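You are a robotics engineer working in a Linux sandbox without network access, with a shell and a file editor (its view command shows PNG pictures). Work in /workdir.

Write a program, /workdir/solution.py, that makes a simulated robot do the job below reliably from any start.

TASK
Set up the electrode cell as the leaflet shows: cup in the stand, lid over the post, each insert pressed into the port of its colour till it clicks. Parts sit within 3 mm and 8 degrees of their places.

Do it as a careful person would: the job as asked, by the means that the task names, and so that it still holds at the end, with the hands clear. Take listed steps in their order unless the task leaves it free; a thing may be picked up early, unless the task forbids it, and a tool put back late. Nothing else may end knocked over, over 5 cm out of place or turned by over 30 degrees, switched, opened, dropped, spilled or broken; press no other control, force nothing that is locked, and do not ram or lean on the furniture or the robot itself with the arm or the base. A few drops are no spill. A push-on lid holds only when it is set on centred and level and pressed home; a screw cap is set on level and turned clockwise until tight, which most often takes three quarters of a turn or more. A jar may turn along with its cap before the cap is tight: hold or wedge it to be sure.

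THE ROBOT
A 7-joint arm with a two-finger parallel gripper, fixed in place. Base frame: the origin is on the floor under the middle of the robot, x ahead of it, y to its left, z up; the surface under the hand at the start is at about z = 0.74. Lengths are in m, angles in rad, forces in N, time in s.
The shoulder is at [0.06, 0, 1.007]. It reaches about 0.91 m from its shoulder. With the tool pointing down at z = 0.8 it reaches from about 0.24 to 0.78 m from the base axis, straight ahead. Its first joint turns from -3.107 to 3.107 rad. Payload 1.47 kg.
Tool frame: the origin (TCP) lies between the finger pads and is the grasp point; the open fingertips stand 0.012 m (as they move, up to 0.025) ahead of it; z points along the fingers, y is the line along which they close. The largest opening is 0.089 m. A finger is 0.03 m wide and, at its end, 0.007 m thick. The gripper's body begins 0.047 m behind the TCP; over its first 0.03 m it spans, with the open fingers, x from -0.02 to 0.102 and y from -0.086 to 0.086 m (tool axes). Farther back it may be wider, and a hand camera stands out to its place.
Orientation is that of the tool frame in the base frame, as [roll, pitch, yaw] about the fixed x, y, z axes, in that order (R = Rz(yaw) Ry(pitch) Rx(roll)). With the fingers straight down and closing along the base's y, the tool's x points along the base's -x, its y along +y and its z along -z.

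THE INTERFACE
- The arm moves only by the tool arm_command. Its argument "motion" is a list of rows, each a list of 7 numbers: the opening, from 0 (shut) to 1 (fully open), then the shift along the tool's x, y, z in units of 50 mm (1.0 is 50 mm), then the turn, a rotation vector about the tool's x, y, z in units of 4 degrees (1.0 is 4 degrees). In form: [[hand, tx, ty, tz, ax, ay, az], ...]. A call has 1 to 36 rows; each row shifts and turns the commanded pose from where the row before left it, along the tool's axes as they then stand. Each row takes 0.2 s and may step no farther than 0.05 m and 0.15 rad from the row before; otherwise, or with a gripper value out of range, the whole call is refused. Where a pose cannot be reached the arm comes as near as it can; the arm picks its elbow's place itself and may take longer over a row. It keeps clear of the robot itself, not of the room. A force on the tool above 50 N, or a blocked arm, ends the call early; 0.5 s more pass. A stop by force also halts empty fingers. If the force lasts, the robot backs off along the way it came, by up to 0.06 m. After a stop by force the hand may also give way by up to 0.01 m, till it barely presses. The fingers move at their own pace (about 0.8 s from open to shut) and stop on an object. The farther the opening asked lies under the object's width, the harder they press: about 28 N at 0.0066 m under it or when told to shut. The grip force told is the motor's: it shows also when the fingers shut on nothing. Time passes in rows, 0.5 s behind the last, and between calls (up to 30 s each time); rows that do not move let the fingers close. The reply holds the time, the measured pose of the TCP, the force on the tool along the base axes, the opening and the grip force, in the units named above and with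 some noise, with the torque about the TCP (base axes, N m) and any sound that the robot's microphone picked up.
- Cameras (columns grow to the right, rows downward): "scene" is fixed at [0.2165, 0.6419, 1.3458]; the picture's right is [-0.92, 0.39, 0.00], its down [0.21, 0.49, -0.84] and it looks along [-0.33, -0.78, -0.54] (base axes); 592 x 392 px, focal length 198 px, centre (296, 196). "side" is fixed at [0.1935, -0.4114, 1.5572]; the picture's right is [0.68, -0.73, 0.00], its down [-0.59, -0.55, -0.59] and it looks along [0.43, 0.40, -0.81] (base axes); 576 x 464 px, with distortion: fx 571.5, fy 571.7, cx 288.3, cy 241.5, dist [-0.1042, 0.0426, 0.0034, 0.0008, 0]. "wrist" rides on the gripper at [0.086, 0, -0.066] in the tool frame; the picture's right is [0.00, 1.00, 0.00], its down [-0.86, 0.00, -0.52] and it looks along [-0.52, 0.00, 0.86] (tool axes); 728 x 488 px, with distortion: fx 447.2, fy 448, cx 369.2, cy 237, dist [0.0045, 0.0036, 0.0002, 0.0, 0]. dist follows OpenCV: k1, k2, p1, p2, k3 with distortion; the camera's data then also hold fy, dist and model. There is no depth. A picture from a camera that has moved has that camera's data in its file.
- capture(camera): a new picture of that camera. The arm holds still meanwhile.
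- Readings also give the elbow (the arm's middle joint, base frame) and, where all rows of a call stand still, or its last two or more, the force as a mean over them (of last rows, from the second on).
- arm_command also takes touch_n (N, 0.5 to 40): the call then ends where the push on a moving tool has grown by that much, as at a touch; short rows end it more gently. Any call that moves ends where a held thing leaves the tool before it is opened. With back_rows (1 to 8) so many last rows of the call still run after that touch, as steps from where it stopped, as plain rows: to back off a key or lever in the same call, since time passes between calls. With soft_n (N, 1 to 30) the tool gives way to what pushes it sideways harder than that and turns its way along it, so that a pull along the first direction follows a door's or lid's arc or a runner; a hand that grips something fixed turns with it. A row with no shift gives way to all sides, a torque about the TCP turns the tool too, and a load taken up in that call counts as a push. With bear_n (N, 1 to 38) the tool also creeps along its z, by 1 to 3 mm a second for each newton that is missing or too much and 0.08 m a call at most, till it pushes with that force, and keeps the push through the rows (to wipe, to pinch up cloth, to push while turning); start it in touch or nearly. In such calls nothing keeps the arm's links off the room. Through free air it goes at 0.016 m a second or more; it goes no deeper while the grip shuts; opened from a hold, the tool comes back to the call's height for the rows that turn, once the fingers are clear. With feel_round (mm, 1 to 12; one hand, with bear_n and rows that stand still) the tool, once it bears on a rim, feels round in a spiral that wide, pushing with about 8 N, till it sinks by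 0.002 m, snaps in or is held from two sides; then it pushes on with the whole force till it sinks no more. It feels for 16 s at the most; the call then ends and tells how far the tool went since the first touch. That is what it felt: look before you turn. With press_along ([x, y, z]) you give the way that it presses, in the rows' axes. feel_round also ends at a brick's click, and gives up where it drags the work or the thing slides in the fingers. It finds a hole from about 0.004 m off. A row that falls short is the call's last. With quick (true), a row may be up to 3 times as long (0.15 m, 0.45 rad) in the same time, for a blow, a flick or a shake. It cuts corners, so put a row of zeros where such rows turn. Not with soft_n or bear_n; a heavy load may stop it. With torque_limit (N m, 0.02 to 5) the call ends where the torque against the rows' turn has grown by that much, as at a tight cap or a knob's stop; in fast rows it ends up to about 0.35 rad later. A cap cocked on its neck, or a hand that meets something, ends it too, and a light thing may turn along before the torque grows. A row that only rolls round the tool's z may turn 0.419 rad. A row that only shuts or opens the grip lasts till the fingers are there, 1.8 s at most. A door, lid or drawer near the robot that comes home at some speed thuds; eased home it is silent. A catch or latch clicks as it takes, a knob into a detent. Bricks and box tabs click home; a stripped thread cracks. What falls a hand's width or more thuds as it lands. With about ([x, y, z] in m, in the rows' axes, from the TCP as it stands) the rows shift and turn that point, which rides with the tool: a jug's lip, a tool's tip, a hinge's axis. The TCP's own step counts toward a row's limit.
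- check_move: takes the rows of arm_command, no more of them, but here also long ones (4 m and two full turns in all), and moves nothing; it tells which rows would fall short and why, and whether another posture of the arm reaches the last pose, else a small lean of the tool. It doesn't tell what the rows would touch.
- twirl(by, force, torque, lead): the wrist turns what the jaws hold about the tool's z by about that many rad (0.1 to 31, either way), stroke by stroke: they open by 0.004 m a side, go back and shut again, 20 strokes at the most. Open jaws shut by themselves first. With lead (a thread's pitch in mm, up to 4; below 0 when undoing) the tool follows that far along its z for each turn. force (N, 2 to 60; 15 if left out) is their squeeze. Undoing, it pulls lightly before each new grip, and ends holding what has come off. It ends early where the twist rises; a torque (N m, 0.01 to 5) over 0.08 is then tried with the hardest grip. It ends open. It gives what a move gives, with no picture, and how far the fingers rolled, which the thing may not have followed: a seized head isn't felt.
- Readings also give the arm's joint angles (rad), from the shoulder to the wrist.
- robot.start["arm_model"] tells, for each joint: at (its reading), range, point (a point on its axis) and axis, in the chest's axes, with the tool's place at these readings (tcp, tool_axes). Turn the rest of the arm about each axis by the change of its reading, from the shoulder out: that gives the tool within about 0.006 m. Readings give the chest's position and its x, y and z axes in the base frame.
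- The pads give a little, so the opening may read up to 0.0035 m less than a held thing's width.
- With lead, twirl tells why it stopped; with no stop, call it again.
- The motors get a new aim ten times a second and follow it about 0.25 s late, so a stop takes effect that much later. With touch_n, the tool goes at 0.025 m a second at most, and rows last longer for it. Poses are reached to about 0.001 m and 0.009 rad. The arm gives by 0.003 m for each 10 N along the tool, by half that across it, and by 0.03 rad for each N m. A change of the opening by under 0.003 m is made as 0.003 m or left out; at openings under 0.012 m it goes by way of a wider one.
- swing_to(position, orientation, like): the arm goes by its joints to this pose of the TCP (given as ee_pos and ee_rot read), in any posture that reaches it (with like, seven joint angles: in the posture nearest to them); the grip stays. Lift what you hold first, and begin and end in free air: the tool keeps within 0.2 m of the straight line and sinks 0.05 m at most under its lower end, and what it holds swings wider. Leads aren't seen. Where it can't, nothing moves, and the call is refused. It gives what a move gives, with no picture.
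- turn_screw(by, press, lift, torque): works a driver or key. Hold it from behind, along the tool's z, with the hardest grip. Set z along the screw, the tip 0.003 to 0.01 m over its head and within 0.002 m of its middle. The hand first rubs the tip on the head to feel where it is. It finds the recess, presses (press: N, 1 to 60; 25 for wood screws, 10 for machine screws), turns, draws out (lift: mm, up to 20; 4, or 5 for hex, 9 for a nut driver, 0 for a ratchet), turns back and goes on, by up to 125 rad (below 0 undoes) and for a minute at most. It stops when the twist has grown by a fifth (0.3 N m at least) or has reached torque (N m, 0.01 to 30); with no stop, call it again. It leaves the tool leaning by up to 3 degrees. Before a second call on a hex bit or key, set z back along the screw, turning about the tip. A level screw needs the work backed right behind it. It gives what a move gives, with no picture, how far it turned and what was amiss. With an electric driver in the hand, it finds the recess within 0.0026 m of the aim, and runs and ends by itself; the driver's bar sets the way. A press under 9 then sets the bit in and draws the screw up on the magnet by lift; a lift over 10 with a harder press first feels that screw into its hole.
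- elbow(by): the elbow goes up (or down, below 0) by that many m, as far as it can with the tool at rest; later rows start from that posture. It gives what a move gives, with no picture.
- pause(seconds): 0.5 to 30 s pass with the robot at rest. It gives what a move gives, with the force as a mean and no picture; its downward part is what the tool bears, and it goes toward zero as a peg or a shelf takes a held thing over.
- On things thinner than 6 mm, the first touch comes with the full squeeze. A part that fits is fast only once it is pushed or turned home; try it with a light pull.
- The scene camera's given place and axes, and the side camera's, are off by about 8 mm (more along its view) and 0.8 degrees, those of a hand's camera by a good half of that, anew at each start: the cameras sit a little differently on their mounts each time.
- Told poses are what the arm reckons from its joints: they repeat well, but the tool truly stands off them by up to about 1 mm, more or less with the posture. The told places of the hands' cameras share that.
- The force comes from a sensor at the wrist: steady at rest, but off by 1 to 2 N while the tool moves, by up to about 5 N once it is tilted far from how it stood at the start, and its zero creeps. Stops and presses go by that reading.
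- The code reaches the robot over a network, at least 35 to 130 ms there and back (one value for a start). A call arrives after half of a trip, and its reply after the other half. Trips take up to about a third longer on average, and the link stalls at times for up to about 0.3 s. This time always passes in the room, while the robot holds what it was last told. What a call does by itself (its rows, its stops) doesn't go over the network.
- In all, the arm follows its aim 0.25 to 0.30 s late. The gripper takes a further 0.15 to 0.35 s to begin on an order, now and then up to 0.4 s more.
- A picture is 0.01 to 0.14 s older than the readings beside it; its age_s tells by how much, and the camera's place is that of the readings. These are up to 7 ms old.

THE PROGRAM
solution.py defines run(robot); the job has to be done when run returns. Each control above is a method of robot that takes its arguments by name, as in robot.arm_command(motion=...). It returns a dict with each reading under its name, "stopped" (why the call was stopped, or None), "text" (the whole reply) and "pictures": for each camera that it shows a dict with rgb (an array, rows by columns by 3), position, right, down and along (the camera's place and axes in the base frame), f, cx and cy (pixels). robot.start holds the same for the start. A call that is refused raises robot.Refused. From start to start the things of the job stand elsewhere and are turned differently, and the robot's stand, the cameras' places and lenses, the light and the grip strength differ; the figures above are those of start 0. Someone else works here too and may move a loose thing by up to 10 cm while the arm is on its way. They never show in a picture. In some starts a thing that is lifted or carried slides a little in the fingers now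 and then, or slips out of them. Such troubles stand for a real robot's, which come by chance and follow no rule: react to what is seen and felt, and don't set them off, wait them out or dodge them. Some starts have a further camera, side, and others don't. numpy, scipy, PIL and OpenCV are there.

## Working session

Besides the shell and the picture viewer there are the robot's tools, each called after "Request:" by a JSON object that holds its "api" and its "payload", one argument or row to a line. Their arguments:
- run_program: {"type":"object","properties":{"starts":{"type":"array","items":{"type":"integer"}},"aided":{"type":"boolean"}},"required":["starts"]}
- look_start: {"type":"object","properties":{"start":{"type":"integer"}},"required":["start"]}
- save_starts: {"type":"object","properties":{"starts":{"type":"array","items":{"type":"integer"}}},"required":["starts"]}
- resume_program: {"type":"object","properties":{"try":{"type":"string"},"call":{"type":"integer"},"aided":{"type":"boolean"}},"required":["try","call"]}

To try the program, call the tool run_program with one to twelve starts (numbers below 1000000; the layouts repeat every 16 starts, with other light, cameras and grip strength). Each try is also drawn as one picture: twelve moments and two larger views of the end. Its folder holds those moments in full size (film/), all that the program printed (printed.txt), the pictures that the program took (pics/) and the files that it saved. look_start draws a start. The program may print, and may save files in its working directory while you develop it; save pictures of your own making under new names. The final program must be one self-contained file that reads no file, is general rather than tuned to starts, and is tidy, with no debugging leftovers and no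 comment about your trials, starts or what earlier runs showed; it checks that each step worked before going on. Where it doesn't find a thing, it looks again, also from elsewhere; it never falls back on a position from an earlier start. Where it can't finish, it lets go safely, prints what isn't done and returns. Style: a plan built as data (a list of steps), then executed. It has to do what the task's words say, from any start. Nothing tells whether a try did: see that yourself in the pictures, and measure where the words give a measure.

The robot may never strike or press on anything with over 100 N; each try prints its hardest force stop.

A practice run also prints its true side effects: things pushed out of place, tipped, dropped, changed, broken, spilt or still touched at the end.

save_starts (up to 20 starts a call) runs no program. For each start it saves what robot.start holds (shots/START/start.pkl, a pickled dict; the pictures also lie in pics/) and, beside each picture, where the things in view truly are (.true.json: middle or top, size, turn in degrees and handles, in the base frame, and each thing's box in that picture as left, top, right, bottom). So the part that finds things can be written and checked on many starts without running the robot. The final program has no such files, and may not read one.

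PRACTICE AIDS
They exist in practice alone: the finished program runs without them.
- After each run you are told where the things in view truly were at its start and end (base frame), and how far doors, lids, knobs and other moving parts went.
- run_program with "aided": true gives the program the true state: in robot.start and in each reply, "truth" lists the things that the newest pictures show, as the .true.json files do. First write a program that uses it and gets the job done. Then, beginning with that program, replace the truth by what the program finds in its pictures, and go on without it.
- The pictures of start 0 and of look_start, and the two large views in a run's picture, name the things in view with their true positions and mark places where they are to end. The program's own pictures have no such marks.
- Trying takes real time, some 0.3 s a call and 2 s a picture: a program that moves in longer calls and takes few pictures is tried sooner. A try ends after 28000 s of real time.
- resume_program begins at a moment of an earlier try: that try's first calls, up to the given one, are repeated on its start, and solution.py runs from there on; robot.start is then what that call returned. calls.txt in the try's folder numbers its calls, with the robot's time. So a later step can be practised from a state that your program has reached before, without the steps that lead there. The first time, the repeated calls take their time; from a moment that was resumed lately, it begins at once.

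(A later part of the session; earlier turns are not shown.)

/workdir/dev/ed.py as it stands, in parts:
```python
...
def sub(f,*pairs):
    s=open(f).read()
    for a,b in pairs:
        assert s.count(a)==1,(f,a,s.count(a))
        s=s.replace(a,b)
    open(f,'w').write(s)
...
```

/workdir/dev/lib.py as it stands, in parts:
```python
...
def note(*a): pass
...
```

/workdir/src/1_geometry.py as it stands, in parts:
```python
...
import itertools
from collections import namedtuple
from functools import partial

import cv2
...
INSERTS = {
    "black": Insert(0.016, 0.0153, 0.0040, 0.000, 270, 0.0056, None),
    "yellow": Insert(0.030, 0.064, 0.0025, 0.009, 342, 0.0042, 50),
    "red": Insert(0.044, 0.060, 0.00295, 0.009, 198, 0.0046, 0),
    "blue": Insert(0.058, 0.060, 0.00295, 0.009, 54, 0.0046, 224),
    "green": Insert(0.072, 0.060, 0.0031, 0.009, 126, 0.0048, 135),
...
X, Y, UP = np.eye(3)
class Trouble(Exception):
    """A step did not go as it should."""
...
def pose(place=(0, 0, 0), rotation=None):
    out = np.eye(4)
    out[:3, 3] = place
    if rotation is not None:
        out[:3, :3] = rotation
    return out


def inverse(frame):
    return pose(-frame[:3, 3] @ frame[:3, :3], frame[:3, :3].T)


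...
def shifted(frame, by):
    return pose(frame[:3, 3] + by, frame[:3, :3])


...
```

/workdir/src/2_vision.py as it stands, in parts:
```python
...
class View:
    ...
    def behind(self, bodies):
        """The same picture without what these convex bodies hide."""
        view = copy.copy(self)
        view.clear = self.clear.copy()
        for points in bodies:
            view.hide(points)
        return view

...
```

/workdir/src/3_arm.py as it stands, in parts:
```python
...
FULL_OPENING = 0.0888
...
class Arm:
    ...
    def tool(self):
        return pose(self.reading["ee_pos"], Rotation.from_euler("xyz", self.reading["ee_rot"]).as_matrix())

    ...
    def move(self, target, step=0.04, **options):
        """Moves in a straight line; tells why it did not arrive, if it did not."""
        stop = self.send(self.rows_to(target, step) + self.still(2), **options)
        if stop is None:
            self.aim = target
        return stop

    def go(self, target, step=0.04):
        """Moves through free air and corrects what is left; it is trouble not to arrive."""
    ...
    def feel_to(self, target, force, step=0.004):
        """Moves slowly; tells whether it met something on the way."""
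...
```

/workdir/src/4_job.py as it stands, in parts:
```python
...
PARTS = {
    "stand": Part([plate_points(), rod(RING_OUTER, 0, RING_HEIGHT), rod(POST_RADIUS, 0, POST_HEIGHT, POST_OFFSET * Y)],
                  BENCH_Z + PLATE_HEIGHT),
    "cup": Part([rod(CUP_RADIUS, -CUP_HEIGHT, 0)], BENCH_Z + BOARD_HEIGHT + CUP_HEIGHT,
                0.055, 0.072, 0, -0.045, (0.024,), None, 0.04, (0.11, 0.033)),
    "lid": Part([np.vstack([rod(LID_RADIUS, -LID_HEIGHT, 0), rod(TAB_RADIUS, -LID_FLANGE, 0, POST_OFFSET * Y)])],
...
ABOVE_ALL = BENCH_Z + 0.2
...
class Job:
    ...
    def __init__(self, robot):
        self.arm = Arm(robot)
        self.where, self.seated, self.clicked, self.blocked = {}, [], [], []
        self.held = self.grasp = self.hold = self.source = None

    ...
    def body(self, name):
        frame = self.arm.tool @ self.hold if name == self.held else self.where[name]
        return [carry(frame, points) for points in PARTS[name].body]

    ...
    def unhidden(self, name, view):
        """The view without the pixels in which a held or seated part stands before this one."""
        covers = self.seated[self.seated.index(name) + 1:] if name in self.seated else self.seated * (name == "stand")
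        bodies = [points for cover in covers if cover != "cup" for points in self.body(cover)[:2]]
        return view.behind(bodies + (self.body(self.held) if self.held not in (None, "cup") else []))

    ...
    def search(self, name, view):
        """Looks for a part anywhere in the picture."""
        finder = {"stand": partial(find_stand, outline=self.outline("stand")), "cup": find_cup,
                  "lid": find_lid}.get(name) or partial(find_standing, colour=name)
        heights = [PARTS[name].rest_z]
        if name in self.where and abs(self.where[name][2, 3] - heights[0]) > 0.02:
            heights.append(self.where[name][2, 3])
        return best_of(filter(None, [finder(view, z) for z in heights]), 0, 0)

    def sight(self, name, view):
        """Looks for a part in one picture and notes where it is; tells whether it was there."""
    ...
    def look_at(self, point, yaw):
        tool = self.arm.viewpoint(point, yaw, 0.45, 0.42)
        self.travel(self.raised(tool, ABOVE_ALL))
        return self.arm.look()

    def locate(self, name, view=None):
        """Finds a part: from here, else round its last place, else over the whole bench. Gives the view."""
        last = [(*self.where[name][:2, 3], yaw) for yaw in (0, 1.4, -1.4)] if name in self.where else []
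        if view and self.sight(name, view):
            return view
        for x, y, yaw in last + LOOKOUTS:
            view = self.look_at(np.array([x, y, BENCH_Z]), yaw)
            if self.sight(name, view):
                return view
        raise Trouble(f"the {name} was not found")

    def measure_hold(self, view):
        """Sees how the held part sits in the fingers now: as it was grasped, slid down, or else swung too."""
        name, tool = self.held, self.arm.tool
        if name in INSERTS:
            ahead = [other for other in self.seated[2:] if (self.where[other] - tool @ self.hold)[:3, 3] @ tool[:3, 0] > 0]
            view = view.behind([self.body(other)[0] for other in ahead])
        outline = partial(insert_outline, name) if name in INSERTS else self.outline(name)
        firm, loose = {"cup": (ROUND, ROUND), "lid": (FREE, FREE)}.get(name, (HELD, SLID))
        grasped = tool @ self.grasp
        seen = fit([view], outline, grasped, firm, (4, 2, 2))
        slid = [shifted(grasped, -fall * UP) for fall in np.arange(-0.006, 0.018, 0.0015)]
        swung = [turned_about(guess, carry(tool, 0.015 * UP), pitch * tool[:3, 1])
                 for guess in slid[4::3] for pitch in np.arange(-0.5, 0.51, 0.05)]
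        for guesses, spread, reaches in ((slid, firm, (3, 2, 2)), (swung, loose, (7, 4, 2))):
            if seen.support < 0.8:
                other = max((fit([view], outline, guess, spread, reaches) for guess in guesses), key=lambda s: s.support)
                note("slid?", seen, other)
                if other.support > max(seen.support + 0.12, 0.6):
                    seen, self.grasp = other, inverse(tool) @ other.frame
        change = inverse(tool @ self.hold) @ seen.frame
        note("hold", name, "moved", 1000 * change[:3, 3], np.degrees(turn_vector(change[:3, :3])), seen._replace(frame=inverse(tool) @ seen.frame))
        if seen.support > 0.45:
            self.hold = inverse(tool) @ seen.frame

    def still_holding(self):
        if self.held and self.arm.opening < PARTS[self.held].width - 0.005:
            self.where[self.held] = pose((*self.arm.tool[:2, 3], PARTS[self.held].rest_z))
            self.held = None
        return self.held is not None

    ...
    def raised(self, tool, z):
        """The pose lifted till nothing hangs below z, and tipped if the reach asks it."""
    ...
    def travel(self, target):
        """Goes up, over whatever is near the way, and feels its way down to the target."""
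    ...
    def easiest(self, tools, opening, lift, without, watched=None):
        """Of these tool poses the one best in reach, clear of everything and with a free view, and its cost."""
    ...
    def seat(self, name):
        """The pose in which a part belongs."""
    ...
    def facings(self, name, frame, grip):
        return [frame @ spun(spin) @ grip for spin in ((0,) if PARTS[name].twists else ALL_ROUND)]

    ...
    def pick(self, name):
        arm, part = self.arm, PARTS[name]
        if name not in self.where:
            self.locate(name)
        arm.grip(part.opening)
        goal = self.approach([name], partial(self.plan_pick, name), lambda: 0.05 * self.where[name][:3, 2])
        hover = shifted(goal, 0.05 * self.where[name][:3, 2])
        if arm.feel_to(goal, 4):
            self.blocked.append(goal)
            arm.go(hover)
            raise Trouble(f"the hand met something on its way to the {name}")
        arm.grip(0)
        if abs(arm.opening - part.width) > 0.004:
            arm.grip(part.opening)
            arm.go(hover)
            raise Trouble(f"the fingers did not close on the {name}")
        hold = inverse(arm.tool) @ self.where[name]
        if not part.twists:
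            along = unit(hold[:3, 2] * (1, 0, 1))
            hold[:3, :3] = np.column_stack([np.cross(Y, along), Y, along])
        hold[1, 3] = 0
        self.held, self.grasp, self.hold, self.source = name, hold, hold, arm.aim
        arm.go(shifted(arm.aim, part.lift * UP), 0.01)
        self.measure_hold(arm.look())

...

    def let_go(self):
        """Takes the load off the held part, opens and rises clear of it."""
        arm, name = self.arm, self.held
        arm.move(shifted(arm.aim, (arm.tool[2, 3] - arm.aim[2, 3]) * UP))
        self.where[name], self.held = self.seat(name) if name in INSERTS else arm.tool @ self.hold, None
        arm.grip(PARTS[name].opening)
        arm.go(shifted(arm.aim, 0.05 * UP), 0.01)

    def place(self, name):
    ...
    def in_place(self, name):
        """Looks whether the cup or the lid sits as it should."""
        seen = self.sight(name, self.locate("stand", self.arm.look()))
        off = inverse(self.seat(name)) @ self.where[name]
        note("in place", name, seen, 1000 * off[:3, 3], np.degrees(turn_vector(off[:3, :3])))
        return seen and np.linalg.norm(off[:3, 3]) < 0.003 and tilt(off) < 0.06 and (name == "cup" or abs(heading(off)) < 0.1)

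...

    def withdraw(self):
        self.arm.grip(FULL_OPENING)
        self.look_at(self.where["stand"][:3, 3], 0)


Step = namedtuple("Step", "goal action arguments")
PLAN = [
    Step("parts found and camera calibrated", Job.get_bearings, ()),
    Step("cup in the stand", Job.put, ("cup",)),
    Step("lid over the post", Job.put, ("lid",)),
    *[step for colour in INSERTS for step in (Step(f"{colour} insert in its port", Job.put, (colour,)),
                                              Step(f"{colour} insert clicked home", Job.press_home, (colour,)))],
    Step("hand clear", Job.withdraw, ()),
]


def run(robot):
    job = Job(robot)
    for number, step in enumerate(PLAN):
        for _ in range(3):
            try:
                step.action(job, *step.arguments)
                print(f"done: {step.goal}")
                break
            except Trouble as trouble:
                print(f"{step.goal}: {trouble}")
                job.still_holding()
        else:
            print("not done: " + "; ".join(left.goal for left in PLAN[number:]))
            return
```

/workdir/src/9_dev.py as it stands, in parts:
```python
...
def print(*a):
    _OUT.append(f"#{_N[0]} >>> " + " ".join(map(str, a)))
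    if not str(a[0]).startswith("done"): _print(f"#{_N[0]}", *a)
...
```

```bash
cd /workdir; ls runs | tail -40; ls runs/007_start3 | head -30; cat dev/ed.py dev/ov.py dev/lib.py dev/show.py dev/stats.py dev/build.sh
```

```text
002_start0
003_start0
004_start0
005_start0
006_start0
007_start1
007_start12
007_start2
007_start3
008_start0
008_start1
008_start10
008_start11
008_start14
008_start2
008_start4
008_start5
008_start6
008_start7
008_start8
008_start9
009_start12
009_start13
009_start15
009_start16
009_start17
009_start18
009_start19
009_start20
009_start21
009_start22
009_start23
009_start3
calls.txt
film
film.png
log.pkl
notes.txt
pics
printed.txt
solution.py
v003.pkl
v005.pkl
v007.pkl
v009.pkl
v011.pkl
v013.pkl
v015.pkl
v017.pkl
v019.pkl
v021.pkl
v023.pkl
v026.pkl
v032.pkl
v036.pkl
v039.pkl
v042.pkl
v045.pkl
v047.pkl
v056.pkl
v062.pkl
v067.pkl
v073.pkl
G,V,A,J=['/workdir/src/1_geometry.py','/workdir/src/2_vision.py','/workdir/src/3_arm.py','/workdir/src/4_job.py']
def sub(f,*pairs):
    s=open(f).read()
    for a,b in pairs:
        assert s.count(a)==1,(f,a,s.count(a))
        s=s.replace(a,b)
    open(f,'w').write(s)
def between(f,a,b,new):
    s=open(f).read(); i=s.index(a); j=s.index(b,i); open(f,'w').write(s[:i]+new+s[j:])
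import sys; sys.path.insert(0,'/workdir/dev')
from lib import *
def load(run,n):
    f=glob.glob(f'/workdir/runs/{run}/v{n:03d}.pkl')[0]; d=pickle.load(open(f,'rb')); return pkl_view(f),d['job'],d.get('truth')
def tile(ims,cols,out='/tmp/a.png'):
    h=max(i.shape[0] for i in ims); w=max(i.shape[1] for i in ims)
    ims=[cv2.copyMakeBorder(i,0,h-i.shape[0],0,w-i.shape[1],cv2.BORDER_CONSTANT) for i in ims]
    while len(ims)%cols: ims.append(np.zeros_like(ims[0]))
    cv2.imwrite(out,np.vstack([np.hstack(ims[i:i+cols]) for i in range(0,len(ims),cols)]))
import sys,pickle,json,time,glob,os
sys.path.insert(0,'/workdir/dev')
from mont import mont
for _f in sorted(glob.glob('/workdir/src/[1-8]_*.py')): exec(compile(open(_f).read(),_f,'exec'))
def tool_of(r): return pose(r['ee_pos'],Rotation.from_euler('xyz',r['ee_rot']).as_matrix())
def start_view(s,mount=None):
    d=pickle.load(open(f'/workdir/shots/{s}/start.pkl','rb'))
    T={}
    for c in ['scene','side','wrist']:
        f=f'/workdir/shots/{s}/pics/000_{c}.true.json'
        if os.path.exists(f):
            for t in json.load(open(f))['things']: T[t['name']]=t
    return View(d['pictures']['wrist'],mount or Mount(d['pictures']['wrist'],tool_of(d)),tool_of(d),d['grip_width']),T
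def note(*a): pass
def pkl_view(f,mount=None):
    d=pickle.load(open(f,'rb'))
    if d['rgb'].ndim<3: d['rgb']=cv2.imdecode(d['rgb'],1)
    if mount is None:
        mount=Mount(d,tool_of(d)); mount.seat=d['seat'] if 'seat' in d else mount.seat@d['mount']
    return View(d,mount,tool_of(d),d['grip_width'])
def draw(view,items,S=1,crop=None,mask=True):
    im=np.clip(view.image[:,:,::-1],0,255).astype(np.uint8)
    if mask:
        cs,_=cv2.findContours(view.clear,cv2.RETR_LIST,cv2.CHAIN_APPROX_NONE)
    lo=np.zeros(2,int); pts=[]
    for outline,frame in items:
        p,q,n,ok=find_edges(view,outline,frame,2); uv=view.project(carry(frame,p))
        pts.append((uv,ok&(np.abs(((uv-q)*n).sum(1))<0.9)))
    if crop is True:
        a=np.vstack([u for u,_ in pts]); lo=np.maximum(a.min(0).astype(int)-25,0); hi=a.max(0).astype(int)+25; im=im[lo[1]:hi[1],lo[0]:hi[0]]
    elif crop is not None:
        lo=np.array(crop[:2]); im=im[crop[1]:crop[3],crop[0]:crop[2]]
    im=cv2.resize(im,None,fx=S,fy=S,interpolation=cv2.INTER_CUBIC)
    if mask: cv2.polylines(im,[((c-lo+.5)*S).astype(np.int32) for c in cs],True,(255,255,0),1)
    for uv,ok in pts:
        for p,o in zip((uv-lo+.5)*S-.5,ok): cv2.circle(im,tuple(np.round(p).astype(int)),1,(0,255,0) if o else (255,0,255),-1)
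    return im
import sys; sys.path.insert(0,'/workdir/dev')
from lib import *
# show.py out cols scale crop(l,t,r,b|-) run n1 n2 ...
out,cols,S,crop,run=sys.argv[1:6]; ims=[]
for n in sys.argv[6:]:
    d=pickle.load(open(f'{run}/v{int(n):03d}.pkl','rb')); im=cv2.imdecode(d['rgb'],1)[:,:,::-1].copy()
    if crop!='-':
        l,t,r,b=map(int,crop.split(',')); im=im[t:b,l:r]
    im=cv2.resize(im,None,fx=float(S),fy=float(S),interpolation=cv2.INTER_CUBIC if float(S)>=1 else cv2.INTER_AREA)
    cv2.putText(im,n,(4,16),0,0.55,(0,0,255),2); ims.append(im)
cols=int(cols)
while len(ims)%cols: ims.append(np.zeros_like(ims[0]))
cv2.imwrite(out,np.vstack([np.hstack(ims[i:i+cols]) for i in range(0,len(ims),cols)]))
import sys,glob,re,collections,numpy as np
S=collections.defaultdict(list)
for r in sorted(glob.glob('/workdir/runs/'+sys.argv[1])):
    held=None; out=[]; low=[]
    for l in open(r+'/notes.txt'):
        if l.startswith('  .'): continue
        m=re.match(r'#\d+ hold (\w+) moved .* s([\d.]+)/',l)
        if m: held=m[1]; S[held,'hold'].append(float(m[2]))
        m=re.match(r'#\d+ lower \((\S+) (\S+) (\S+)\) \((\S+) (\S+) (\S+)\)',l)
        if m: low.append(list(map(float,m.groups())))
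        m=re.match(r'#\d+ press (\w+) \((\S+) (\S+) (\S+)\) \((\S+) (\S+) (\S+)\) (\d)',l)
        if m: out.append(f"P{float(m[7]):.0f}{'' if m[8]=='1' else '!'}"); S[held,'pz'].append(float(m[4]))
        if '>>> done' in l and low:
            out.append(held[:3]+':'+','.join(f"{x[2]:.0f}" for x in low)); S[held,'fx'].append(np.hypot(*low[-1][3:5])); S[held,'z'].append(low[-1][2]); low=[]
        elif '>>>' in l and 'done:' not in l: out.append('<<'+l.split('>>> ')[1].strip()[:90]+'>>')
    print(r.split('_start')[1],' '.join(out))
if len(sys.argv)>2:
  for k in sorted(S): print(k,np.round(np.percentile(S[k],[0,50,100]),2))
cd /workdir; cat src/[1-9]_*.py > solution.py; python3 -m py_compile solution.py
```

View /workdir/start0/pics/000_side.png

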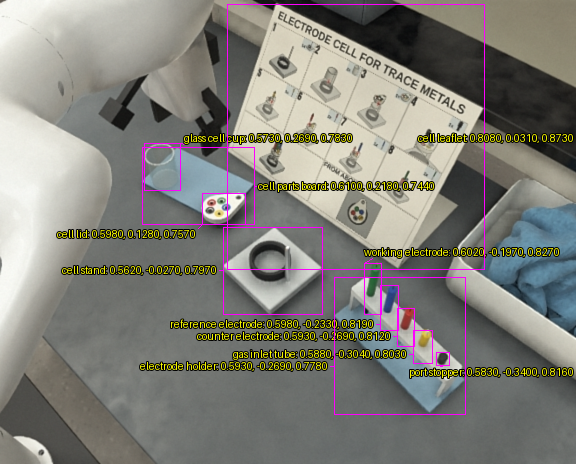

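```bash
cd /workdir; export OMP_NUM_THREADS=1; ls runs/007_start3/v*.pkl | tr '\n' ' ' | sed 's/runs.007_start3.//g'; grep -n 'left\|leav' runs/007_start3/notes.txt runs/008_start0/notes.txt runs/008_start6/notes.txt | cut -c1-330; python3 dev/show.py /tmp/a.png 3 0.7 - runs/007_start3 67 73 $(ls runs/007_start3/v*.pkl | sed 's/.*v//;s/.pkl//' | awk '$1>73' | head -4 | sed 's/^0//')
```

```text
v003.pkl v005.pkl v007.pkl v009.pkl v011.pkl v013.pkl v015.pkl v017.pkl v019.pkl v021.pkl v023.pkl v026.pkl v032.pkl v036.pkl v039.pkl v042.pkl v045.pkl v047.pkl v056.pkl v062.pkl v067.pkl v073.pkl v076.pkl v078.pkl v080.pkl v082.pkl v084.pkl v086.pkl v088.pkl v090.pkl v092.pkl v095.pkl v097.pkl v099.pkl v101.pkl v105.pkl v108.pkl v110.pkl v112.pkl v114.pkl v116.pkl v118.pkl v120.pkl v122.pkl runs/007_start3/notes.txt:111:  .69 t124.5 arm_c 10  p[0.6809, 0.0237, 0.9023] F[-0.1, -0.1, 0.1] w0.0 g22.4 j7 0.356 {'stopped in row 6': 'the held thing left the tool; the commanded pose is now the measured o'}
runs/007_start3/notes.txt:112:#69 >>> lid over the post: the hand was stopped on its way: stopped in row 6: the held thing left the tool; the commanded pose is now the measured one
runs/008_start0/notes.txt:107:  .70 t123.2 arm_c 7  p[0.5854, 0.1315, 0.8157] F[0.1, -0.5, -0.5] w0.0087 g2.5 j7 -0.049 {'stopped in row 5': 'the held thing left the tool; the commanded pose is now the measured o'}
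runs/008_start0/notes.txt:108:#70 >>> lid over the post: the hand was stopped on its way: stopped in row 5: the held thing left the tool; the commanded pose is now the measured one
runs/008_start6/notes.txt:120:  .85 t144.1 arm_c 5  p[0.598, 0.2495, 0.903] F[-0.16, 0.17, 0.42] w0.0472 g0.1 j7 0.173 {'stopped in row 5': 'the held thing left the tool; the commanded pose is now the measured o'}
runs/008_start6/notes.txt:121:#85 >>> lid over the post: the hand was stopped on its way: stopped in row 5: the held thing left the tool; the commanded pose is now the measured one
```

View /tmp/a.png

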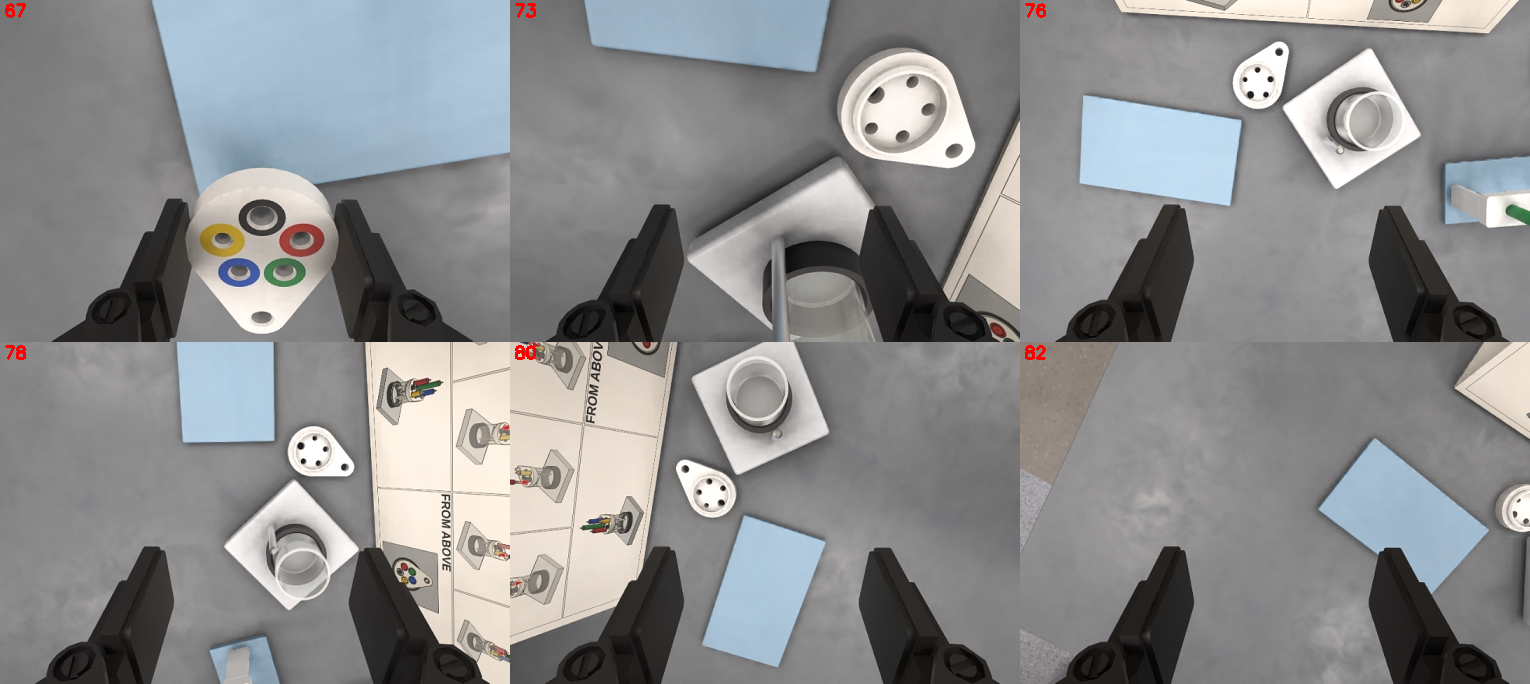

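```bash
cd /workdir; export OMP_NUM_THREADS=1; PYTHONPATH=dev python3 - <<'E'
from ed import *
sub(J,
('''        return view.behind(bodies + (self.body(self.held) if self.held not in (None, "cup") else []))''',
 '''        return view.behind(bodies + (self.body(self.held) if self.held else []))'''),
('''        self.where, self.seated, self.clicked, self.blocked = {}, [], [], []''',
 '''        self.where, self.fell, self.seated, self.clicked, self.blocked = {}, {}, [], [], []'''),
('''        last = [(*self.where[name][:2, 3], yaw) for yaw in (0, 1.4, -1.4)] if name in self.where else []
''','''        place = self.where.get(name, self.fell.get(name))
        last = [] if place is None else [(*place[:2, 3], yaw) for yaw in (0, 1.4, -1.4)]
'''),
('''        if name in self.where and abs(self.where[name][2, 3] - heights[0]) > 0.02:
            heights.append(self.where[name][2, 3])
''','''        if name in self.where and abs(self.where[name][2, 3] - heights[0]) > 0.02:
            heights.append(self.where[name][2, 3])
        if name in self.fell:
            heights.append(self.seat(name)[2, 3])
'''),
('''        name, tool = self.held, self.arm.tool
        if name in INSERTS:
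            ahead''','''        name, tool = self.held, self.arm.tool
        if not self.still_holding():
            raise Trouble(f"the {name} has left the fingers")
        if name in INSERTS:
            ahead'''),
('''        for guesses, spread, reaches in ((slid, firm, (3, 2, 2)), (swung, loose, (7, 4, 2))):
            if seen.support < 0.8:''','''        for doubt, guesses, spread, reaches in ((0.8, slid, firm, (3, 2, 2)), (0.7, swung, loose, (7, 4, 2))):
            if seen.support < doubt:'''),
('''            self.where[self.held] = pose((*self.arm.tool[:2, 3], PARTS[self.held].rest_z))
            self.held = None''','''            self.fell[self.held] = self.arm.tool
            del self.where[self.held]
            self.held = None'''),
('''        self.held, self.grasp, self.hold, self.source = name, hold, hold, arm.aim''',
 '''        self.held, self.grasp, self.hold = name, hold, hold'''),
('''        self.held = self.grasp = self.hold = self.source = None''','''        self.held = self.grasp = self.hold = None'''),
('''    def let_go(self):
        """Takes the load off the held part, opens and rises clear of it."""
        arm, name = self.arm, self.held
        arm.move(shifted(arm.aim, (arm.tool[2, 3] - arm.aim[2, 3]) * UP))
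        self.where[name], self.held = self.seat(name) if name in INSERTS else arm.tool @ self.hold, None
''','''    def let_go(self):
        """Takes the load off the held part, opens and rises clear of it."""
        arm, name = self.arm, self.held
        arm.move(shifted(arm.aim, (arm.tool[2, 3] - arm.aim[2, 3]) * UP))
        in_port = name in INSERTS and name in self.seated
        self.where[name], self.held = self.seat(name) if in_port else arm.tool @ self.hold, None
'''),
('''    def withdraw(self):
        self.arm.grip(FULL_OPENING)
        self.look_at(self.where["stand"][:3, 3], 0)
''','''    def withdraw(self):
        """Takes the hand clear and has a last look at the cell."""
        self.arm.grip(FULL_OPENING)
        self.look_at(self.where["stand"][:3, 3], 0)
        note("final", self.in_place("lid"))

    def give_up(self):
        """Sets a held part down where it was taken from and takes the hand clear."""
        arm = self.arm
        if self.still_holding():
            grip, part = inverse(self.hold), PARTS[self.held]
            goal = self.easiest(self.facings(self.held, self.where[self.held], grip), part.opening, part.lift, self.held)[0]
            self.travel(shifted(goal, part.lift * UP))
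            arm.feel_to(shifted(goal, -0.005 * UP), 3.5, 0.003)
            self.let_go()
        arm.go(self.raised(arm.aim, ABOVE_ALL))
'''),
('''            print("not done: " + "; ".join(left.goal for left in PLAN[number:]))
            return''','''            print("not done: " + "; ".join(left.goal for left in PLAN[number:]))
            with suppress(Trouble):
                job.give_up()
            return'''),
)
sub(G,('from collections import namedtuple\n','from collections import namedtuple\nfrom contextlib import suppress\n'))
E
sh dev/build.sh
```

```text
(no output)
```

Request:
{"api": "run_program", "payload": {
  "starts": [108,109,117,100,101,102,103,104,105,106,107,110]
}}

```text
start 108: the program ran to its end; ended at 984 s after 631 calls; force stops 0; side effects: none; picture: runs/010_start108/film.png
truly, at the start (base frame, m): cell stand middle [0.739, 0.089, 0.797], turned -82.0 degrees; glass cell cup middle [0.718, 0.329, 0.783], turned 86.0 degrees; cell lid middle [0.724, 0.227, 0.757], turned -125.0 degrees; port stopper middle [0.704, -0.178, 0.816], turned -82.0 degrees; gas inlet tube middle [0.699, -0.142, 0.803], turned -82.0 degrees; counter electrode middle [0.693, -0.106, 0.812], turned -82.0 degrees; reference electrode middle [0.688, -0.071, 0.819], turned -82.0 degrees; working electrode middle [0.683, -0.035, 0.827], turned -82.0 degrees
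truly, at the end (base frame, m): cell stand middle [0.739, 0.089, 0.797], turned -82.0 degrees; glass cell cup middle [0.734, 0.089, 0.797], turned 84.0 degrees; cell lid middle [0.747, 0.091, 0.834], turned -84.0 degrees; port stopper middle [0.719, 0.088, 0.844], turned -80.0 degrees; gas inlet tube middle [0.731, 0.074, 0.832], turned -62.0 degrees; counter electrode middle [0.728, 0.104, 0.841], turned -76.0 degrees; reference electrode middle [0.748, 0.082, 0.848], turned 21.0 degrees; working electrode middle [0.63, -0.1, 0.75], turned -29.0 degrees; electrode holder middle [0.692, -0.106, 0.778], turned -82.0 degrees; cell leaflet middle [0.972, 0.114, 0.873], turned -88.0 degrees; blue scrub top middle [0.947, -0.282, 0.788], its own corners (two of the hem, then the upper outer ends) [[0.853, -0.291, 0.747], [0.957, -0.263, 0.746], [0.866, -0.412, 0.756], [0.878, -0.223, 0.745]], the middle of its top edge [1.057, -0.315, 0.749], 12% lying open
#427 green insert in its port: the green does not go into its place
#519 green insert in its port: the green does not go into its place
#624 green insert in its port: the green does not go into its place
#624 not done: green insert in its port; green insert clicked home; hand clear

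start 109: the program ran to its end; ended at 558 s after 349 calls; force stops 0; side effects: none; picture: runs/010_start109/film.png
truly, at the start (base frame, m): cell stand middle [0.531, 0.015, 0.797], turned -108.0 degrees; glass cell cup middle [0.623, 0.297, 0.78], turned 116.0 degrees; cell lid middle [0.557, 0.197, 0.757], turned 28.0 degrees; port stopper middle [0.567, -0.327, 0.816], turned -73.0 degrees; gas inlet tube middle [0.556, -0.292, 0.803], turned -73.0 degrees; counter electrode middle [0.545, -0.258, 0.812], turned -73.0 degrees; reference electrode middle [0.535, -0.224, 0.819], turned -73.0 degrees; working electrode middle [0.524, -0.189, 0.827], turned -73.0 degrees; electrode holder middle [0.545, -0.258, 0.778], turned -73.0 degrees
truly, at the end (base frame, m): cell stand middle [0.531, 0.015, 0.797], turned -108.0 degrees; glass cell cup middle [0.526, 0.016, 0.797], turned 179.0 degrees; cell lid middle [0.538, 0.012, 0.834], turned -105.0 degrees; port stopper middle [0.511, 0.019, 0.844], turned -65.0 degrees; gas inlet tube middle [0.517, 0.002, 0.832], turned -73.0 degrees; counter electrode middle [0.525, 0.03, 0.841], turned -88.0 degrees; reference electrode middle [0.535, 0.003, 0.848], turned 18.0 degrees; working electrode middle [0.54, 0.02, 0.855], turned -12.0 degrees; cell leaflet middle [0.789, -0.003, 0.873], turned -82.0 degrees; cell parts board middle [0.535, 0.217, 0.744], turned -101.0 degrees; electrode holder middle [0.545, -0.258, 0.778], turned -72.0 degrees
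#85 lid over the post: the hand was stopped on its way: stopped in row 7: the held thing left the tool; the commanded pose is now the measured one
#99 lid over the post: the hand was stopped on its way: stopped in row 4: the held thing left the tool; the commanded pose is now the measured one

start 117: the program ran to its end; ended at 559 s after 357 calls; force stops 0; side effects: none; picture: runs/010_start117/film.png
truly, at the start (base frame, m): cell stand middle [0.68, -0.026, 0.797], turned -92.0 degrees; glass cell cup middle [0.68, 0.292, 0.78], turned 8.0 degrees; cell lid middle [0.65, 0.124, 0.757], turned 1.0 degrees; port stopper middle [0.689, -0.31, 0.816], turned -80.0 degrees; gas inlet tube middle [0.683, -0.274, 0.803], turned -80.0 degrees; counter electrode middle [0.676, -0.239, 0.812], turned -80.0 degrees; reference electrode middle [0.67, -0.203, 0.819], turned -80.0 degrees; working electrode middle [0.663, -0.168, 0.827], turned -80.0 degrees; cell parts board middle [0.628, 0.194, 0.744], turned -77.0 degrees
truly, at the end (base frame, m): cell stand middle [0.68, -0.026, 0.797], turned -92.0 degrees; glass cell cup middle [0.674, -0.026, 0.797], turned -8.0 degrees; cell lid middle [0.687, -0.026, 0.834], turned -91.0 degrees; port stopper middle [0.659, -0.026, 0.844], turned -88.0 degrees; gas inlet tube middle [0.669, -0.041, 0.832], turned -74.0 degrees; counter electrode middle [0.67, -0.011, 0.841], turned -85.0 degrees; reference electrode middle [0.687, -0.035, 0.848], turned -66.0 degrees; working electrode middle [0.687, -0.017, 0.855], turned 80.0 degrees; cell leaflet middle [0.882, 0.09, 0.873], turned -90.0 degrees; electrode holder middle [0.675, -0.239, 0.778], turned -80.0 degrees; cell parts board middle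 [0.628, 0.195, 0.744], turned -77.0 degrees
#85 lid over the post: the hand was stopped on its way: stopped in row 4: the held thing left the tool; the commanded pose is now the measured one

start 100: the program ran to its end; ended at 548 s after 344 calls; force stops 0; side effects: none; picture: runs/010_start100/film.png
truly, at the start (base frame, m): cell stand middle [0.719, 0.06, 0.797], turned -117.0 degrees; glass cell cup middle [0.643, 0.311, 0.783], turned -131.0 degrees; cell lid middle [0.635, 0.205, 0.757], turned 100.0 degrees; port stopper middle [0.619, -0.276, 0.816], turned -102.0 degrees; gas inlet tube middle [0.627, -0.24, 0.803], turned -102.0 degrees; counter electrode middle [0.634, -0.205, 0.812], turned -102.0 degrees; reference electrode middle [0.642, -0.17, 0.819], turned -102.0 degrees; working electrode middle [0.65, -0.135, 0.826], turned -102.0 degrees; electrode holder middle [0.634, -0.205, 0.778], turned -102.0 degrees
truly, at the end (base frame, m): cell stand middle [0.72, 0.06, 0.797], turned -117.0 degrees; glass cell cup middle [0.714, 0.062, 0.797], turned -145.0 degrees; cell lid middle [0.725, 0.056, 0.834], turned -115.0 degrees; port stopper middle [0.7, 0.068, 0.844], turned -100.0 degrees; gas inlet tube middle [0.704, 0.05, 0.832], turned -82.0 degrees; counter electrode middle [0.716, 0.077, 0.841], turned -97.0 degrees; reference electrode middle [0.722, 0.048, 0.848], turned 7.0 degrees; working electrode middle [0.729, 0.064, 0.855], turned -37.0 degrees; cell leaflet middle [0.92, 0.039, 0.873], turned -92.0 degrees; cell parts board middle [0.659, 0.272, 0.744], turned -89.0 degrees; electrode holder middle [0.634, -0.205, 0.778], turned -102.0 degrees

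start 101: the program ran to its end; ended at 521 s after 332 calls; force stops 0; side effects: none; picture: runs/010_start101/film.png
truly, at the start (base frame, m): cell stand middle [0.68, -0.026, 0.797], turned -92.0 degrees; glass cell cup middle [0.68, 0.292, 0.78], turned 8.0 degrees; cell lid middle [0.65, 0.124, 0.757], turned 1.0 degrees; port stopper middle [0.689, -0.31, 0.816], turned -80.0 degrees; gas inlet tube middle [0.683, -0.274, 0.803], turned -80.0 degrees; counter electrode middle [0.676, -0.239, 0.812], turned -80.0 degrees; reference electrode middle [0.67, -0.203, 0.819], turned -80.0 degrees; working electrode middle [0.663, -0.168, 0.827], turned -80.0 degrees; electrode holder middle [0.676, -0.239, 0.778], turned -80.0 degrees
truly, at the end (base frame, m): cell stand middle [0.68, -0.026, 0.797], turned -92.0 degrees; glass cell cup middle [0.674, -0.026, 0.797], turned 5.0 degrees; cell lid middle [0.687, -0.026, 0.834], turned -91.0 degrees; port stopper middle [0.659, -0.026, 0.844], turned -82.0 degrees; gas inlet tube middle [0.669, -0.041, 0.832], turned -79.0 degrees; counter electrode middle [0.67, -0.011, 0.841], turned -80.0 degrees; reference electrode middle [0.687, -0.035, 0.848], turned -66.0 degrees; working electrode middle [0.687, -0.017, 0.855], turned 70.0 degrees; cell leaflet middle [0.882, 0.09, 0.873], turned -90.0 degrees; electrode holder middle [0.676, -0.238, 0.778], turned -79.0 degrees; cell parts board middle [0.628, 0.194, 0.744], turned -77.0 degrees

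start 102: the program ran to its end; ended at 530 s after 335 calls; force stops 0; side effects: none; picture: runs/010_start102/film.png
truly, at the start (base frame, m): cell stand middle [0.616, 0.096, 0.797], turned -156.0 degrees; glass cell cup middle [0.621, 0.368, 0.783], turned 9.0 degrees; cell lid middle [0.61, 0.249, 0.757], turned -93.0 degrees; port stopper middle [0.651, -0.232, 0.816], turned -98.0 degrees; gas inlet tube middle [0.656, -0.196, 0.803], turned -98.0 degrees; counter electrode middle [0.661, -0.161, 0.812], turned -98.0 degrees; reference electrode middle [0.666, -0.125, 0.819], turned -98.0 degrees; working electrode middle [0.672, -0.09, 0.827], turned -98.0 degrees; cell parts board middle [0.612, 0.291, 0.744], turned -93.0 degrees
truly, at the end (base frame, m): cell stand middle [0.616, 0.096, 0.797], turned -156.0 degrees; glass cell cup middle [0.614, 0.101, 0.797], turned -51.0 degrees; cell lid middle [0.619, 0.089, 0.834], turned -154.0 degrees; port stopper middle [0.606, 0.115, 0.844], turned -119.0 degrees; gas inlet tube middle [0.598, 0.098, 0.832], turned -102.0 degrees; counter electrode middle [0.624, 0.111, 0.841], turned 34.0 degrees; reference electrode middle [0.611, 0.085, 0.848], turned 153.0 degrees; working electrode middle [0.627, 0.093, 0.855], turned -42.0 degrees; cell leaflet middle [0.839, 0.207, 0.873], turned -95.0 degrees; cell parts board middle [0.612, 0.291, 0.744], turned -93.0 degrees; electrode holder middle [0.66, -0.161, 0.778], turned -98.0 degrees

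start 103: the program ran to its end; ended at 550 s after 347 calls; force stops 0; side effects: none; picture: runs/010_start103/film.png
truly, at the start (base frame, m): cell stand middle [0.676, 0.168, 0.797], turned 76.0 degrees; glass cell cup middle [0.653, 0.424, 0.783], turned 60.0 degrees; cell lid middle [0.555, 0.398, 0.757], turned -17.0 degrees; port stopper middle [0.627, -0.152, 0.816], turned -80.0 degrees; gas inlet tube middle [0.621, -0.117, 0.803], turned -80.0 degrees; counter electrode middle [0.615, -0.081, 0.812], turned -80.0 degrees; reference electrode middle [0.609, -0.046, 0.819], turned -80.0 degrees; working electrode middle [0.602, -0.01, 0.827], turned -80.0 degrees; electrode holder middle [0.615, -0.081, 0.778], turned -80.0 degrees
truly, at the end (base frame, m): cell stand middle [0.676, 0.168, 0.797], turned 76.0 degrees; glass cell cup middle [0.681, 0.165, 0.797], turned 43.0 degrees; cell lid middle [0.669, 0.168, 0.834], turned 74.0 degrees; port stopper middle [0.696, 0.16, 0.844], turned -82.0 degrees; gas inlet tube middle [0.689, 0.178, 0.832], turned -26.0 degrees; counter electrode middle [0.681, 0.149, 0.841], turned -119.0 degrees; reference electrode middle [0.671, 0.177, 0.848], turned -97.0 degrees; working electrode middle [0.666, 0.16, 0.855], turned -113.0 degrees; cell leaflet middle [0.875, 0.162, 0.873], turned -92.0 degrees; electrode holder middle [0.615, -0.081, 0.778], turned -80.0 degrees; cell parts board middle [0.601, 0.385, 0.744], turned -96.0 degrees

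start 104: the program ran to its end; ended at 515 s after 329 calls; force stops 0; side effects: none; picture: runs/010_start104/film.png
truly, at the start (base frame, m): cell stand middle [0.561, -0.007, 0.797], turned 115.0 degrees; glass cell cup middle [0.536, 0.253, 0.78], turned 65.0 degrees; cell lid middle [0.649, 0.245, 0.757], turned -31.0 degrees; port stopper middle [0.583, -0.296, 0.816], turned -89.0 degrees; gas inlet tube middle [0.583, -0.26, 0.803], turned -89.0 degrees; counter electrode middle [0.582, -0.224, 0.812], turned -89.0 degrees; reference electrode middle [0.582, -0.188, 0.819], turned -89.0 degrees; working electrode middle [0.582, -0.152, 0.827], turned -89.0 degrees; electrode holder middle [0.582, -0.224, 0.778], turned -89.0 degrees
truly, at the end (base frame, m): cell stand middle [0.561, -0.007, 0.797], turned 115.0 degrees; glass cell cup middle [0.565, -0.004, 0.797], turned 49.0 degrees; cell lid middle [0.553, -0.01, 0.834], turned 116.0 degrees; port stopper middle [0.578, 0.003, 0.844], turned -93.0 degrees; gas inlet tube middle [0.562, 0.011, 0.832], turned -94.0 degrees; counter electrode middle [0.575, -0.015, 0.841], turned -63.0 degrees; reference electrode middle [0.549, -0.002, 0.848], turned -125.0 degrees; working electrode middle [0.557, -0.018, 0.855], turned -34.0 degrees; electrode holder middle [0.582, -0.224, 0.778], turned -90.0 degrees; cell leaflet middle [0.832, 0.057, 0.873], turned -91.0 degrees; cell parts board middle [0.61, 0.21, 0.744], turned -90.0 degrees

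start 105: the program ran to its end; ended at 571 s after 370 calls; force stops 0; side effects: none; picture: runs/010_start105/film.png
truly, at the start (base frame, m): cell stand middle [0.604, 0.017, 0.797], turned -91.0 degrees; glass cell cup middle [0.663, 0.363, 0.783], turned 66.0 degrees; cell lid middle [0.651, 0.196, 0.758], turned -44.0 degrees; port stopper middle [0.647, -0.28, 0.816], turned -102.0 degrees; gas inlet tube middle [0.654, -0.245, 0.803], turned -102.0 degrees; counter electrode middle [0.662, -0.209, 0.812], turned -102.0 degrees; reference electrode middle [0.669, -0.174, 0.819], turned -102.0 degrees; working electrode middle [0.677, -0.139, 0.826], turned -102.0 degrees; cell parts board middle [0.631, 0.293, 0.744], turned -95.0 degrees
truly, at the end (base frame, m): cell stand middle [0.604, 0.017, 0.797], turned -91.0 degrees; glass cell cup middle [0.599, 0.016, 0.797], turned 62.0 degrees; cell lid middle [0.611, 0.016, 0.834], turned -90.0 degrees; port stopper middle [0.583, 0.016, 0.844], turned -103.0 degrees; gas inlet tube middle [0.594, 0.001, 0.832], turned -57.0 degrees; counter electrode middle [0.594, 0.031, 0.841], turned -72.0 degrees; reference electrode middle [0.611, 0.007, 0.848], turned -67.0 degrees; working electrode middle [0.611, 0.025, 0.855], turned 102.0 degrees; electrode holder middle [0.661, -0.209, 0.778], turned -102.0 degrees; cell leaflet middle [0.898, 0.034, 0.873], turned -86.0 degrees

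start 106: the program ran to its end; ended at 520 s after 328 calls; force stops 0; side effects: none; picture: runs/010_start106/film.png
truly, at the start (base frame, m): cell stand middle [0.668, 0.139, 0.797], turned 67.0 degrees; glass cell cup middle [0.631, 0.46, 0.781], turned -134.0 degrees; cell lid middle [0.622, 0.308, 0.757], turned -3.0 degrees; port stopper middle [0.631, -0.134, 0.816], turned -85.0 degrees; gas inlet tube middle [0.628, -0.098, 0.803], turned -85.0 degrees; counter electrode middle [0.625, -0.062, 0.812], turned -85.0 degrees; reference electrode middle [0.621, -0.027, 0.819], turned -85.0 degrees; working electrode middle [0.618, 0.009, 0.827], turned -85.0 degrees; electrode holder middle [0.625, -0.062, 0.778], turned -85.0 degrees; cell leaflet middle [0.867, 0.157, 0.873], turned -90.0 degrees; cell parts board middle [0.586, 0.354, 0.744], turned -90.0 degrees
truly, at the end (base frame, m): cell stand middle [0.668, 0.139, 0.797], turned 67.0 degrees; glass cell cup middle [0.672, 0.136, 0.797], turned -28.0 degrees; cell lid middle [0.66, 0.141, 0.834], turned 66.0 degrees; port stopper middle [0.686, 0.129, 0.844], turned -78.0 degrees; gas inlet tube middle [0.682, 0.147, 0.832], turned -19.0 degrees; counter electrode middle [0.67, 0.12, 0.841], turned -111.0 degrees; reference electrode middle [0.664, 0.149, 0.848], turned -95.0 degrees; working electrode middle [0.657, 0.133, 0.855], turned -109.0 degrees; cell leaflet middle [0.867, 0.157, 0.873], turned -90.0 degrees; electrode holder middle [0.623, -0.063, 0.778], turned -85.0 degrees; cell parts board middle [0.586, 0.354, 0.744], turned -90.0 degrees

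start 107: the program ran to its end; ended at 573 s after 350 calls; force stops 0; side effects: none; picture: runs/010_start107/film.png
truly, at the start (base frame, m): cell stand middle [0.641, 0.092, 0.797], turned -156.0 degrees; glass cell cup middle [0.59, 0.411, 0.783], turned -99.0 degrees; cell lid middle [0.537, 0.296, 0.753], turned 83.0 degrees; port stopper middle [0.598, -0.213, 0.816], turned -92.0 degrees; gas inlet tube middle [0.599, -0.177, 0.803], turned -92.0 degrees; counter electrode middle [0.6, -0.141, 0.812], turned -92.0 degrees; reference electrode middle [0.602, -0.105, 0.819], turned -92.0 degrees; working electrode middle [0.603, -0.069, 0.827], turned -92.0 degrees; electrode holder middle [0.6, -0.141, 0.778], turned -92.0 degrees; cell leaflet middle [0.85, 0.119, 0.873], turned -95.0 degrees
truly, at the end (base frame, m): cell stand middle [0.641, 0.092, 0.797], turned -156.0 degrees; glass cell cup middle [0.638, 0.096, 0.797], turned -159.0 degrees; cell lid middle [0.643, 0.084, 0.834], turned -156.0 degrees; port stopper middle [0.631, 0.11, 0.844], turned -85.0 degrees; gas inlet tube middle [0.622, 0.094, 0.832], turned -124.0 degrees; counter electrode middle [0.649, 0.106, 0.841], turned 24.0 degrees; reference electrode middle [0.635, 0.081, 0.848], turned 133.0 degrees; working electrode middle [0.651, 0.088, 0.855], turned -38.0 degrees; cell leaflet middle [0.85, 0.119, 0.873], turned -95.0 degrees; electrode holder middle [0.598, -0.141, 0.778], turned -93.0 degrees; cell parts board middle [0.608, 0.332, 0.744], turned -87.0 degrees
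#137 yellow insert in its port: the hand was stopped on its way: stopped in row 8: the held thing left the tool; the commanded pose is now the measured one

start 110: the program ran to its end; ended at 532 s after 345 calls; force stops 0; side effects: none; picture: runs/010_start110/film.png
truly, at the start (base frame, m): cell stand middle [0.691, 0.036, 0.797], turned -144.0 degrees; glass cell cup middle [0.779, 0.202, 0.781], turned -5.0 degrees; cell lid middle [0.646, 0.194, 0.755], turned -171.0 degrees; port stopper middle [0.699, -0.259, 0.816], turned -105.0 degrees; gas inlet tube middle [0.708, -0.224, 0.803], turned -105.0 degrees; counter electrode middle [0.718, -0.189, 0.812], turned -105.0 degrees; reference electrode middle [0.727, -0.155, 0.819], turned -105.0 degrees; working electrode middle [0.737, -0.12, 0.827], turned -105.0 degrees; electrode holder middle [0.718, -0.189, 0.778], turned -105.0 degrees
truly, at the end (base frame, m): cell stand middle [0.691, 0.036, 0.797], turned -144.0 degrees; glass cell cup middle [0.687, 0.039, 0.797], turned -34.0 degrees; cell lid middle [0.694, 0.029, 0.834], turned -143.0 degrees; port stopper middle [0.677, 0.052, 0.844], turned -123.0 degrees; gas inlet tube middle [0.672, 0.034, 0.832], turned -81.0 degrees; counter electrode middle [0.695, 0.052, 0.841], turned -22.0 degrees; reference electrode middle [0.687, 0.024, 0.848], turned -171.0 degrees; working electrode middle [0.701, 0.035, 0.855], turned -52.0 degrees; electrode holder middle [0.717, -0.189, 0.778], turned -105.0 degrees; cell parts board middle [0.716, 0.24, 0.744], turned -96.0 degrees; cell leaflet middle [0.962, 0.109, 0.873], turned -92.0 degrees
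```

```bash
cd /workdir; export OMP_NUM_THREADS=1; python3 dev/stats.py '010*' | cut -c1-260; grep -v '^  \.' runs/010_start108/notes.txt | awk -F'[# ]' '$2>285 && $2<345' | grep -v 'track' | cut -c1-200 | head -40
```

```text
100 cup:1 lid:1 bla:-0 P25 yel:0 P16 red:0 P23 blu:-0 P18 gre:0 P12
101 cup:1 lid:1 bla:-1 P12 yel:3 P17 red:0 P22 blu:1 P23 gre:1 P21
102 cup:1 lid:1 bla:0 P13 yel:0 P16 red:1 P27 blu:1 P26 gre:1 P23
103 cup:1 lid:1 bla:-0 P12 yel:1 P26 red:0 P19 blu:0 P18 gre:0 P23
104 cup:1 lid:1 bla:0 P20 yel:0 P21 red:1 P23 blu:-0 P20 gre:1 P27
105 cup:14,1 lid:19,9,1 bla:-0 P27 yel:0 P28 red:0 P17 blu:-0 P26 gre:0 P27
106 cup:-1 lid:1 bla:-1 P27 yel:-0 P15 red:0 P21 blu:1 P16 gre:0 P16
107 cup:0 lid:1 bla:-1 P9 <<yellow insert in its port: the hand was stopped on its way: stopped in row 8: the held thi>> yel:0 P14 red:0 P23 blu:0 P24 gre:1 P21
108 cup:0 lid:1 bla:0 P26 yel:3 P18 red:1 P20 blu:0 P27 <<green insert in its port: the green does not go into its place>> <<green insert in its port: the green does not go into its place>> <<green insert in its port: the green does not go into its place>>
109 cup:0 <<lid over the post: the hand was stopped on its way: stopped in row 7: the held thing left >> <<lid over the post: the hand was stopped on its way: stopped in row 4: the held thing left >> lid:1 bla:0 P13 yel:0 P26 red:1 P22 blu:0 P25 gre:0 P24
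110 cup:1 lid:1 bla:-0 P27 yel:1 P17 red:0 P19 blu:-1 P13 gre:-1 P17
117 cup:0 <<lid over the post: the hand was stopped on its way: stopped in row 4: the held thing left >> lid:1 bla:-0 P20 yel:4 P24 red:-0 P16 blu:0 P16 gre:0 P15
#305 press blue (1.56 -1.16 -0.62) (-0.27 -0.37 26.67) 1
#306 >>> done: blue insert clicked home
#307 plan pick green [1.5 -5.5 84.4] h105.0 z[-0.076 0.285] 2.351 (0.06 1.16)
#310 plan pick green [1.5 -5.5 84.4] h105.0 z[-0.076 0.285] 2.333 (0.06 1.16)
#310 approach ['green'] (-2.13 0.23 -0.38) 0.172
#315 hold green moved (-0.21 -0.031 0.66) (-0.26 -0.22 -0.000) [19.4 -0.0 81.1] h-0.1 z[-0.291 0.004] s0.90/67
#319 slid? [744.6 98.7 911.9] h-67.5 z[0.002 -0.002] s0.64/45 [744.4 99.2 913.1] h-67.5 z[0.004 -0.005] s0.66/47
#319 slid? [744.6 98.7 911.9] h-67.5 z[0.002 -0.002] s0.64/45 [746.4 93.4 904.2] h-67.5 z[0.005 -0.018] s0.78/46
#319 hold green moved (5.87 -0.22 -8.36) (0.17 1.02 -0.000) [16.2 -0.3 90.8] h-0.0 z[-0.308 0.001] s0.78/46
#319 approach ['lid'] (-2.27 6.93 7.65) 1.337
#321 slid? [745.1 97.9 912.2] h-67.0 z[-0.002 0.002] s0.79/52 [745.1 97.9 912.2] h-67.0 z[-0.002 0.002] s0.81/52
#321 hold green moved (0.25 0.021 -0.20) (0.038 -0.011 -0.000) [16.0 -0.3 91.0] h-0.0 z[-0.308 0.001] s0.79/52
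#321 approach ['lid'] (-2.98 -1.14 -0.08) 14.885
#325 slid? [743.8 99.3 912.4] h-52.3 z[0.007 -0.005] s0.78/54 [743.8 99.3 912.4] h-52.3 z[0.007 -0.005] s0.76/54
#325 hold green moved (-1.11 0.15 -0.06) (-0.10 0.75 -0.000) [17.1 -0.1 90.8] h-0.0 z[-0.321 0.003] s0.78/54
#325 approach ['lid'] (3.32 1.33 -0.50) 14.906
#329 slid? [745.0 98.4 911.4] h-67.2 z[-0.001 0.004] s0.77/52 [745.2 97.9 910.5] h-67.2 z[-0.002 0.005] s0.83/52
#329 hold green moved (0.17 -0.07 -0.33) (0.11 -0.14 0.001) [17.0 -0.2 91.1] h-0.0 z[-0.318 0.001] s0.77/52
#329 approach ['lid'] (-0.10 0.06 0.63) 0.228
#331 lower (-0.20 0.037 52.07) True
#337 lower (-0.50 -0.06 52.07) (0.030 -0.10 8.42)
#340 slid? [744.1 99.3 912.1] h-67.2 z[0.002 -0.002] s0.79/47 [744.1 99.3 912.1] h-67.2 z[0.002 -0.002] s0.79/47
#340 hold green moved (-0.07 -0.036 0.015) (-0.030 -0.028 -0.000) [17.1 -0.2 91.1] h-0.0 z[-0.318 0.001] s0.79/47
#340 approach ['lid'] (0.42 -0.23 -0.037) 0.294
#342 lower (0.08 -0.47 52.04) True
```

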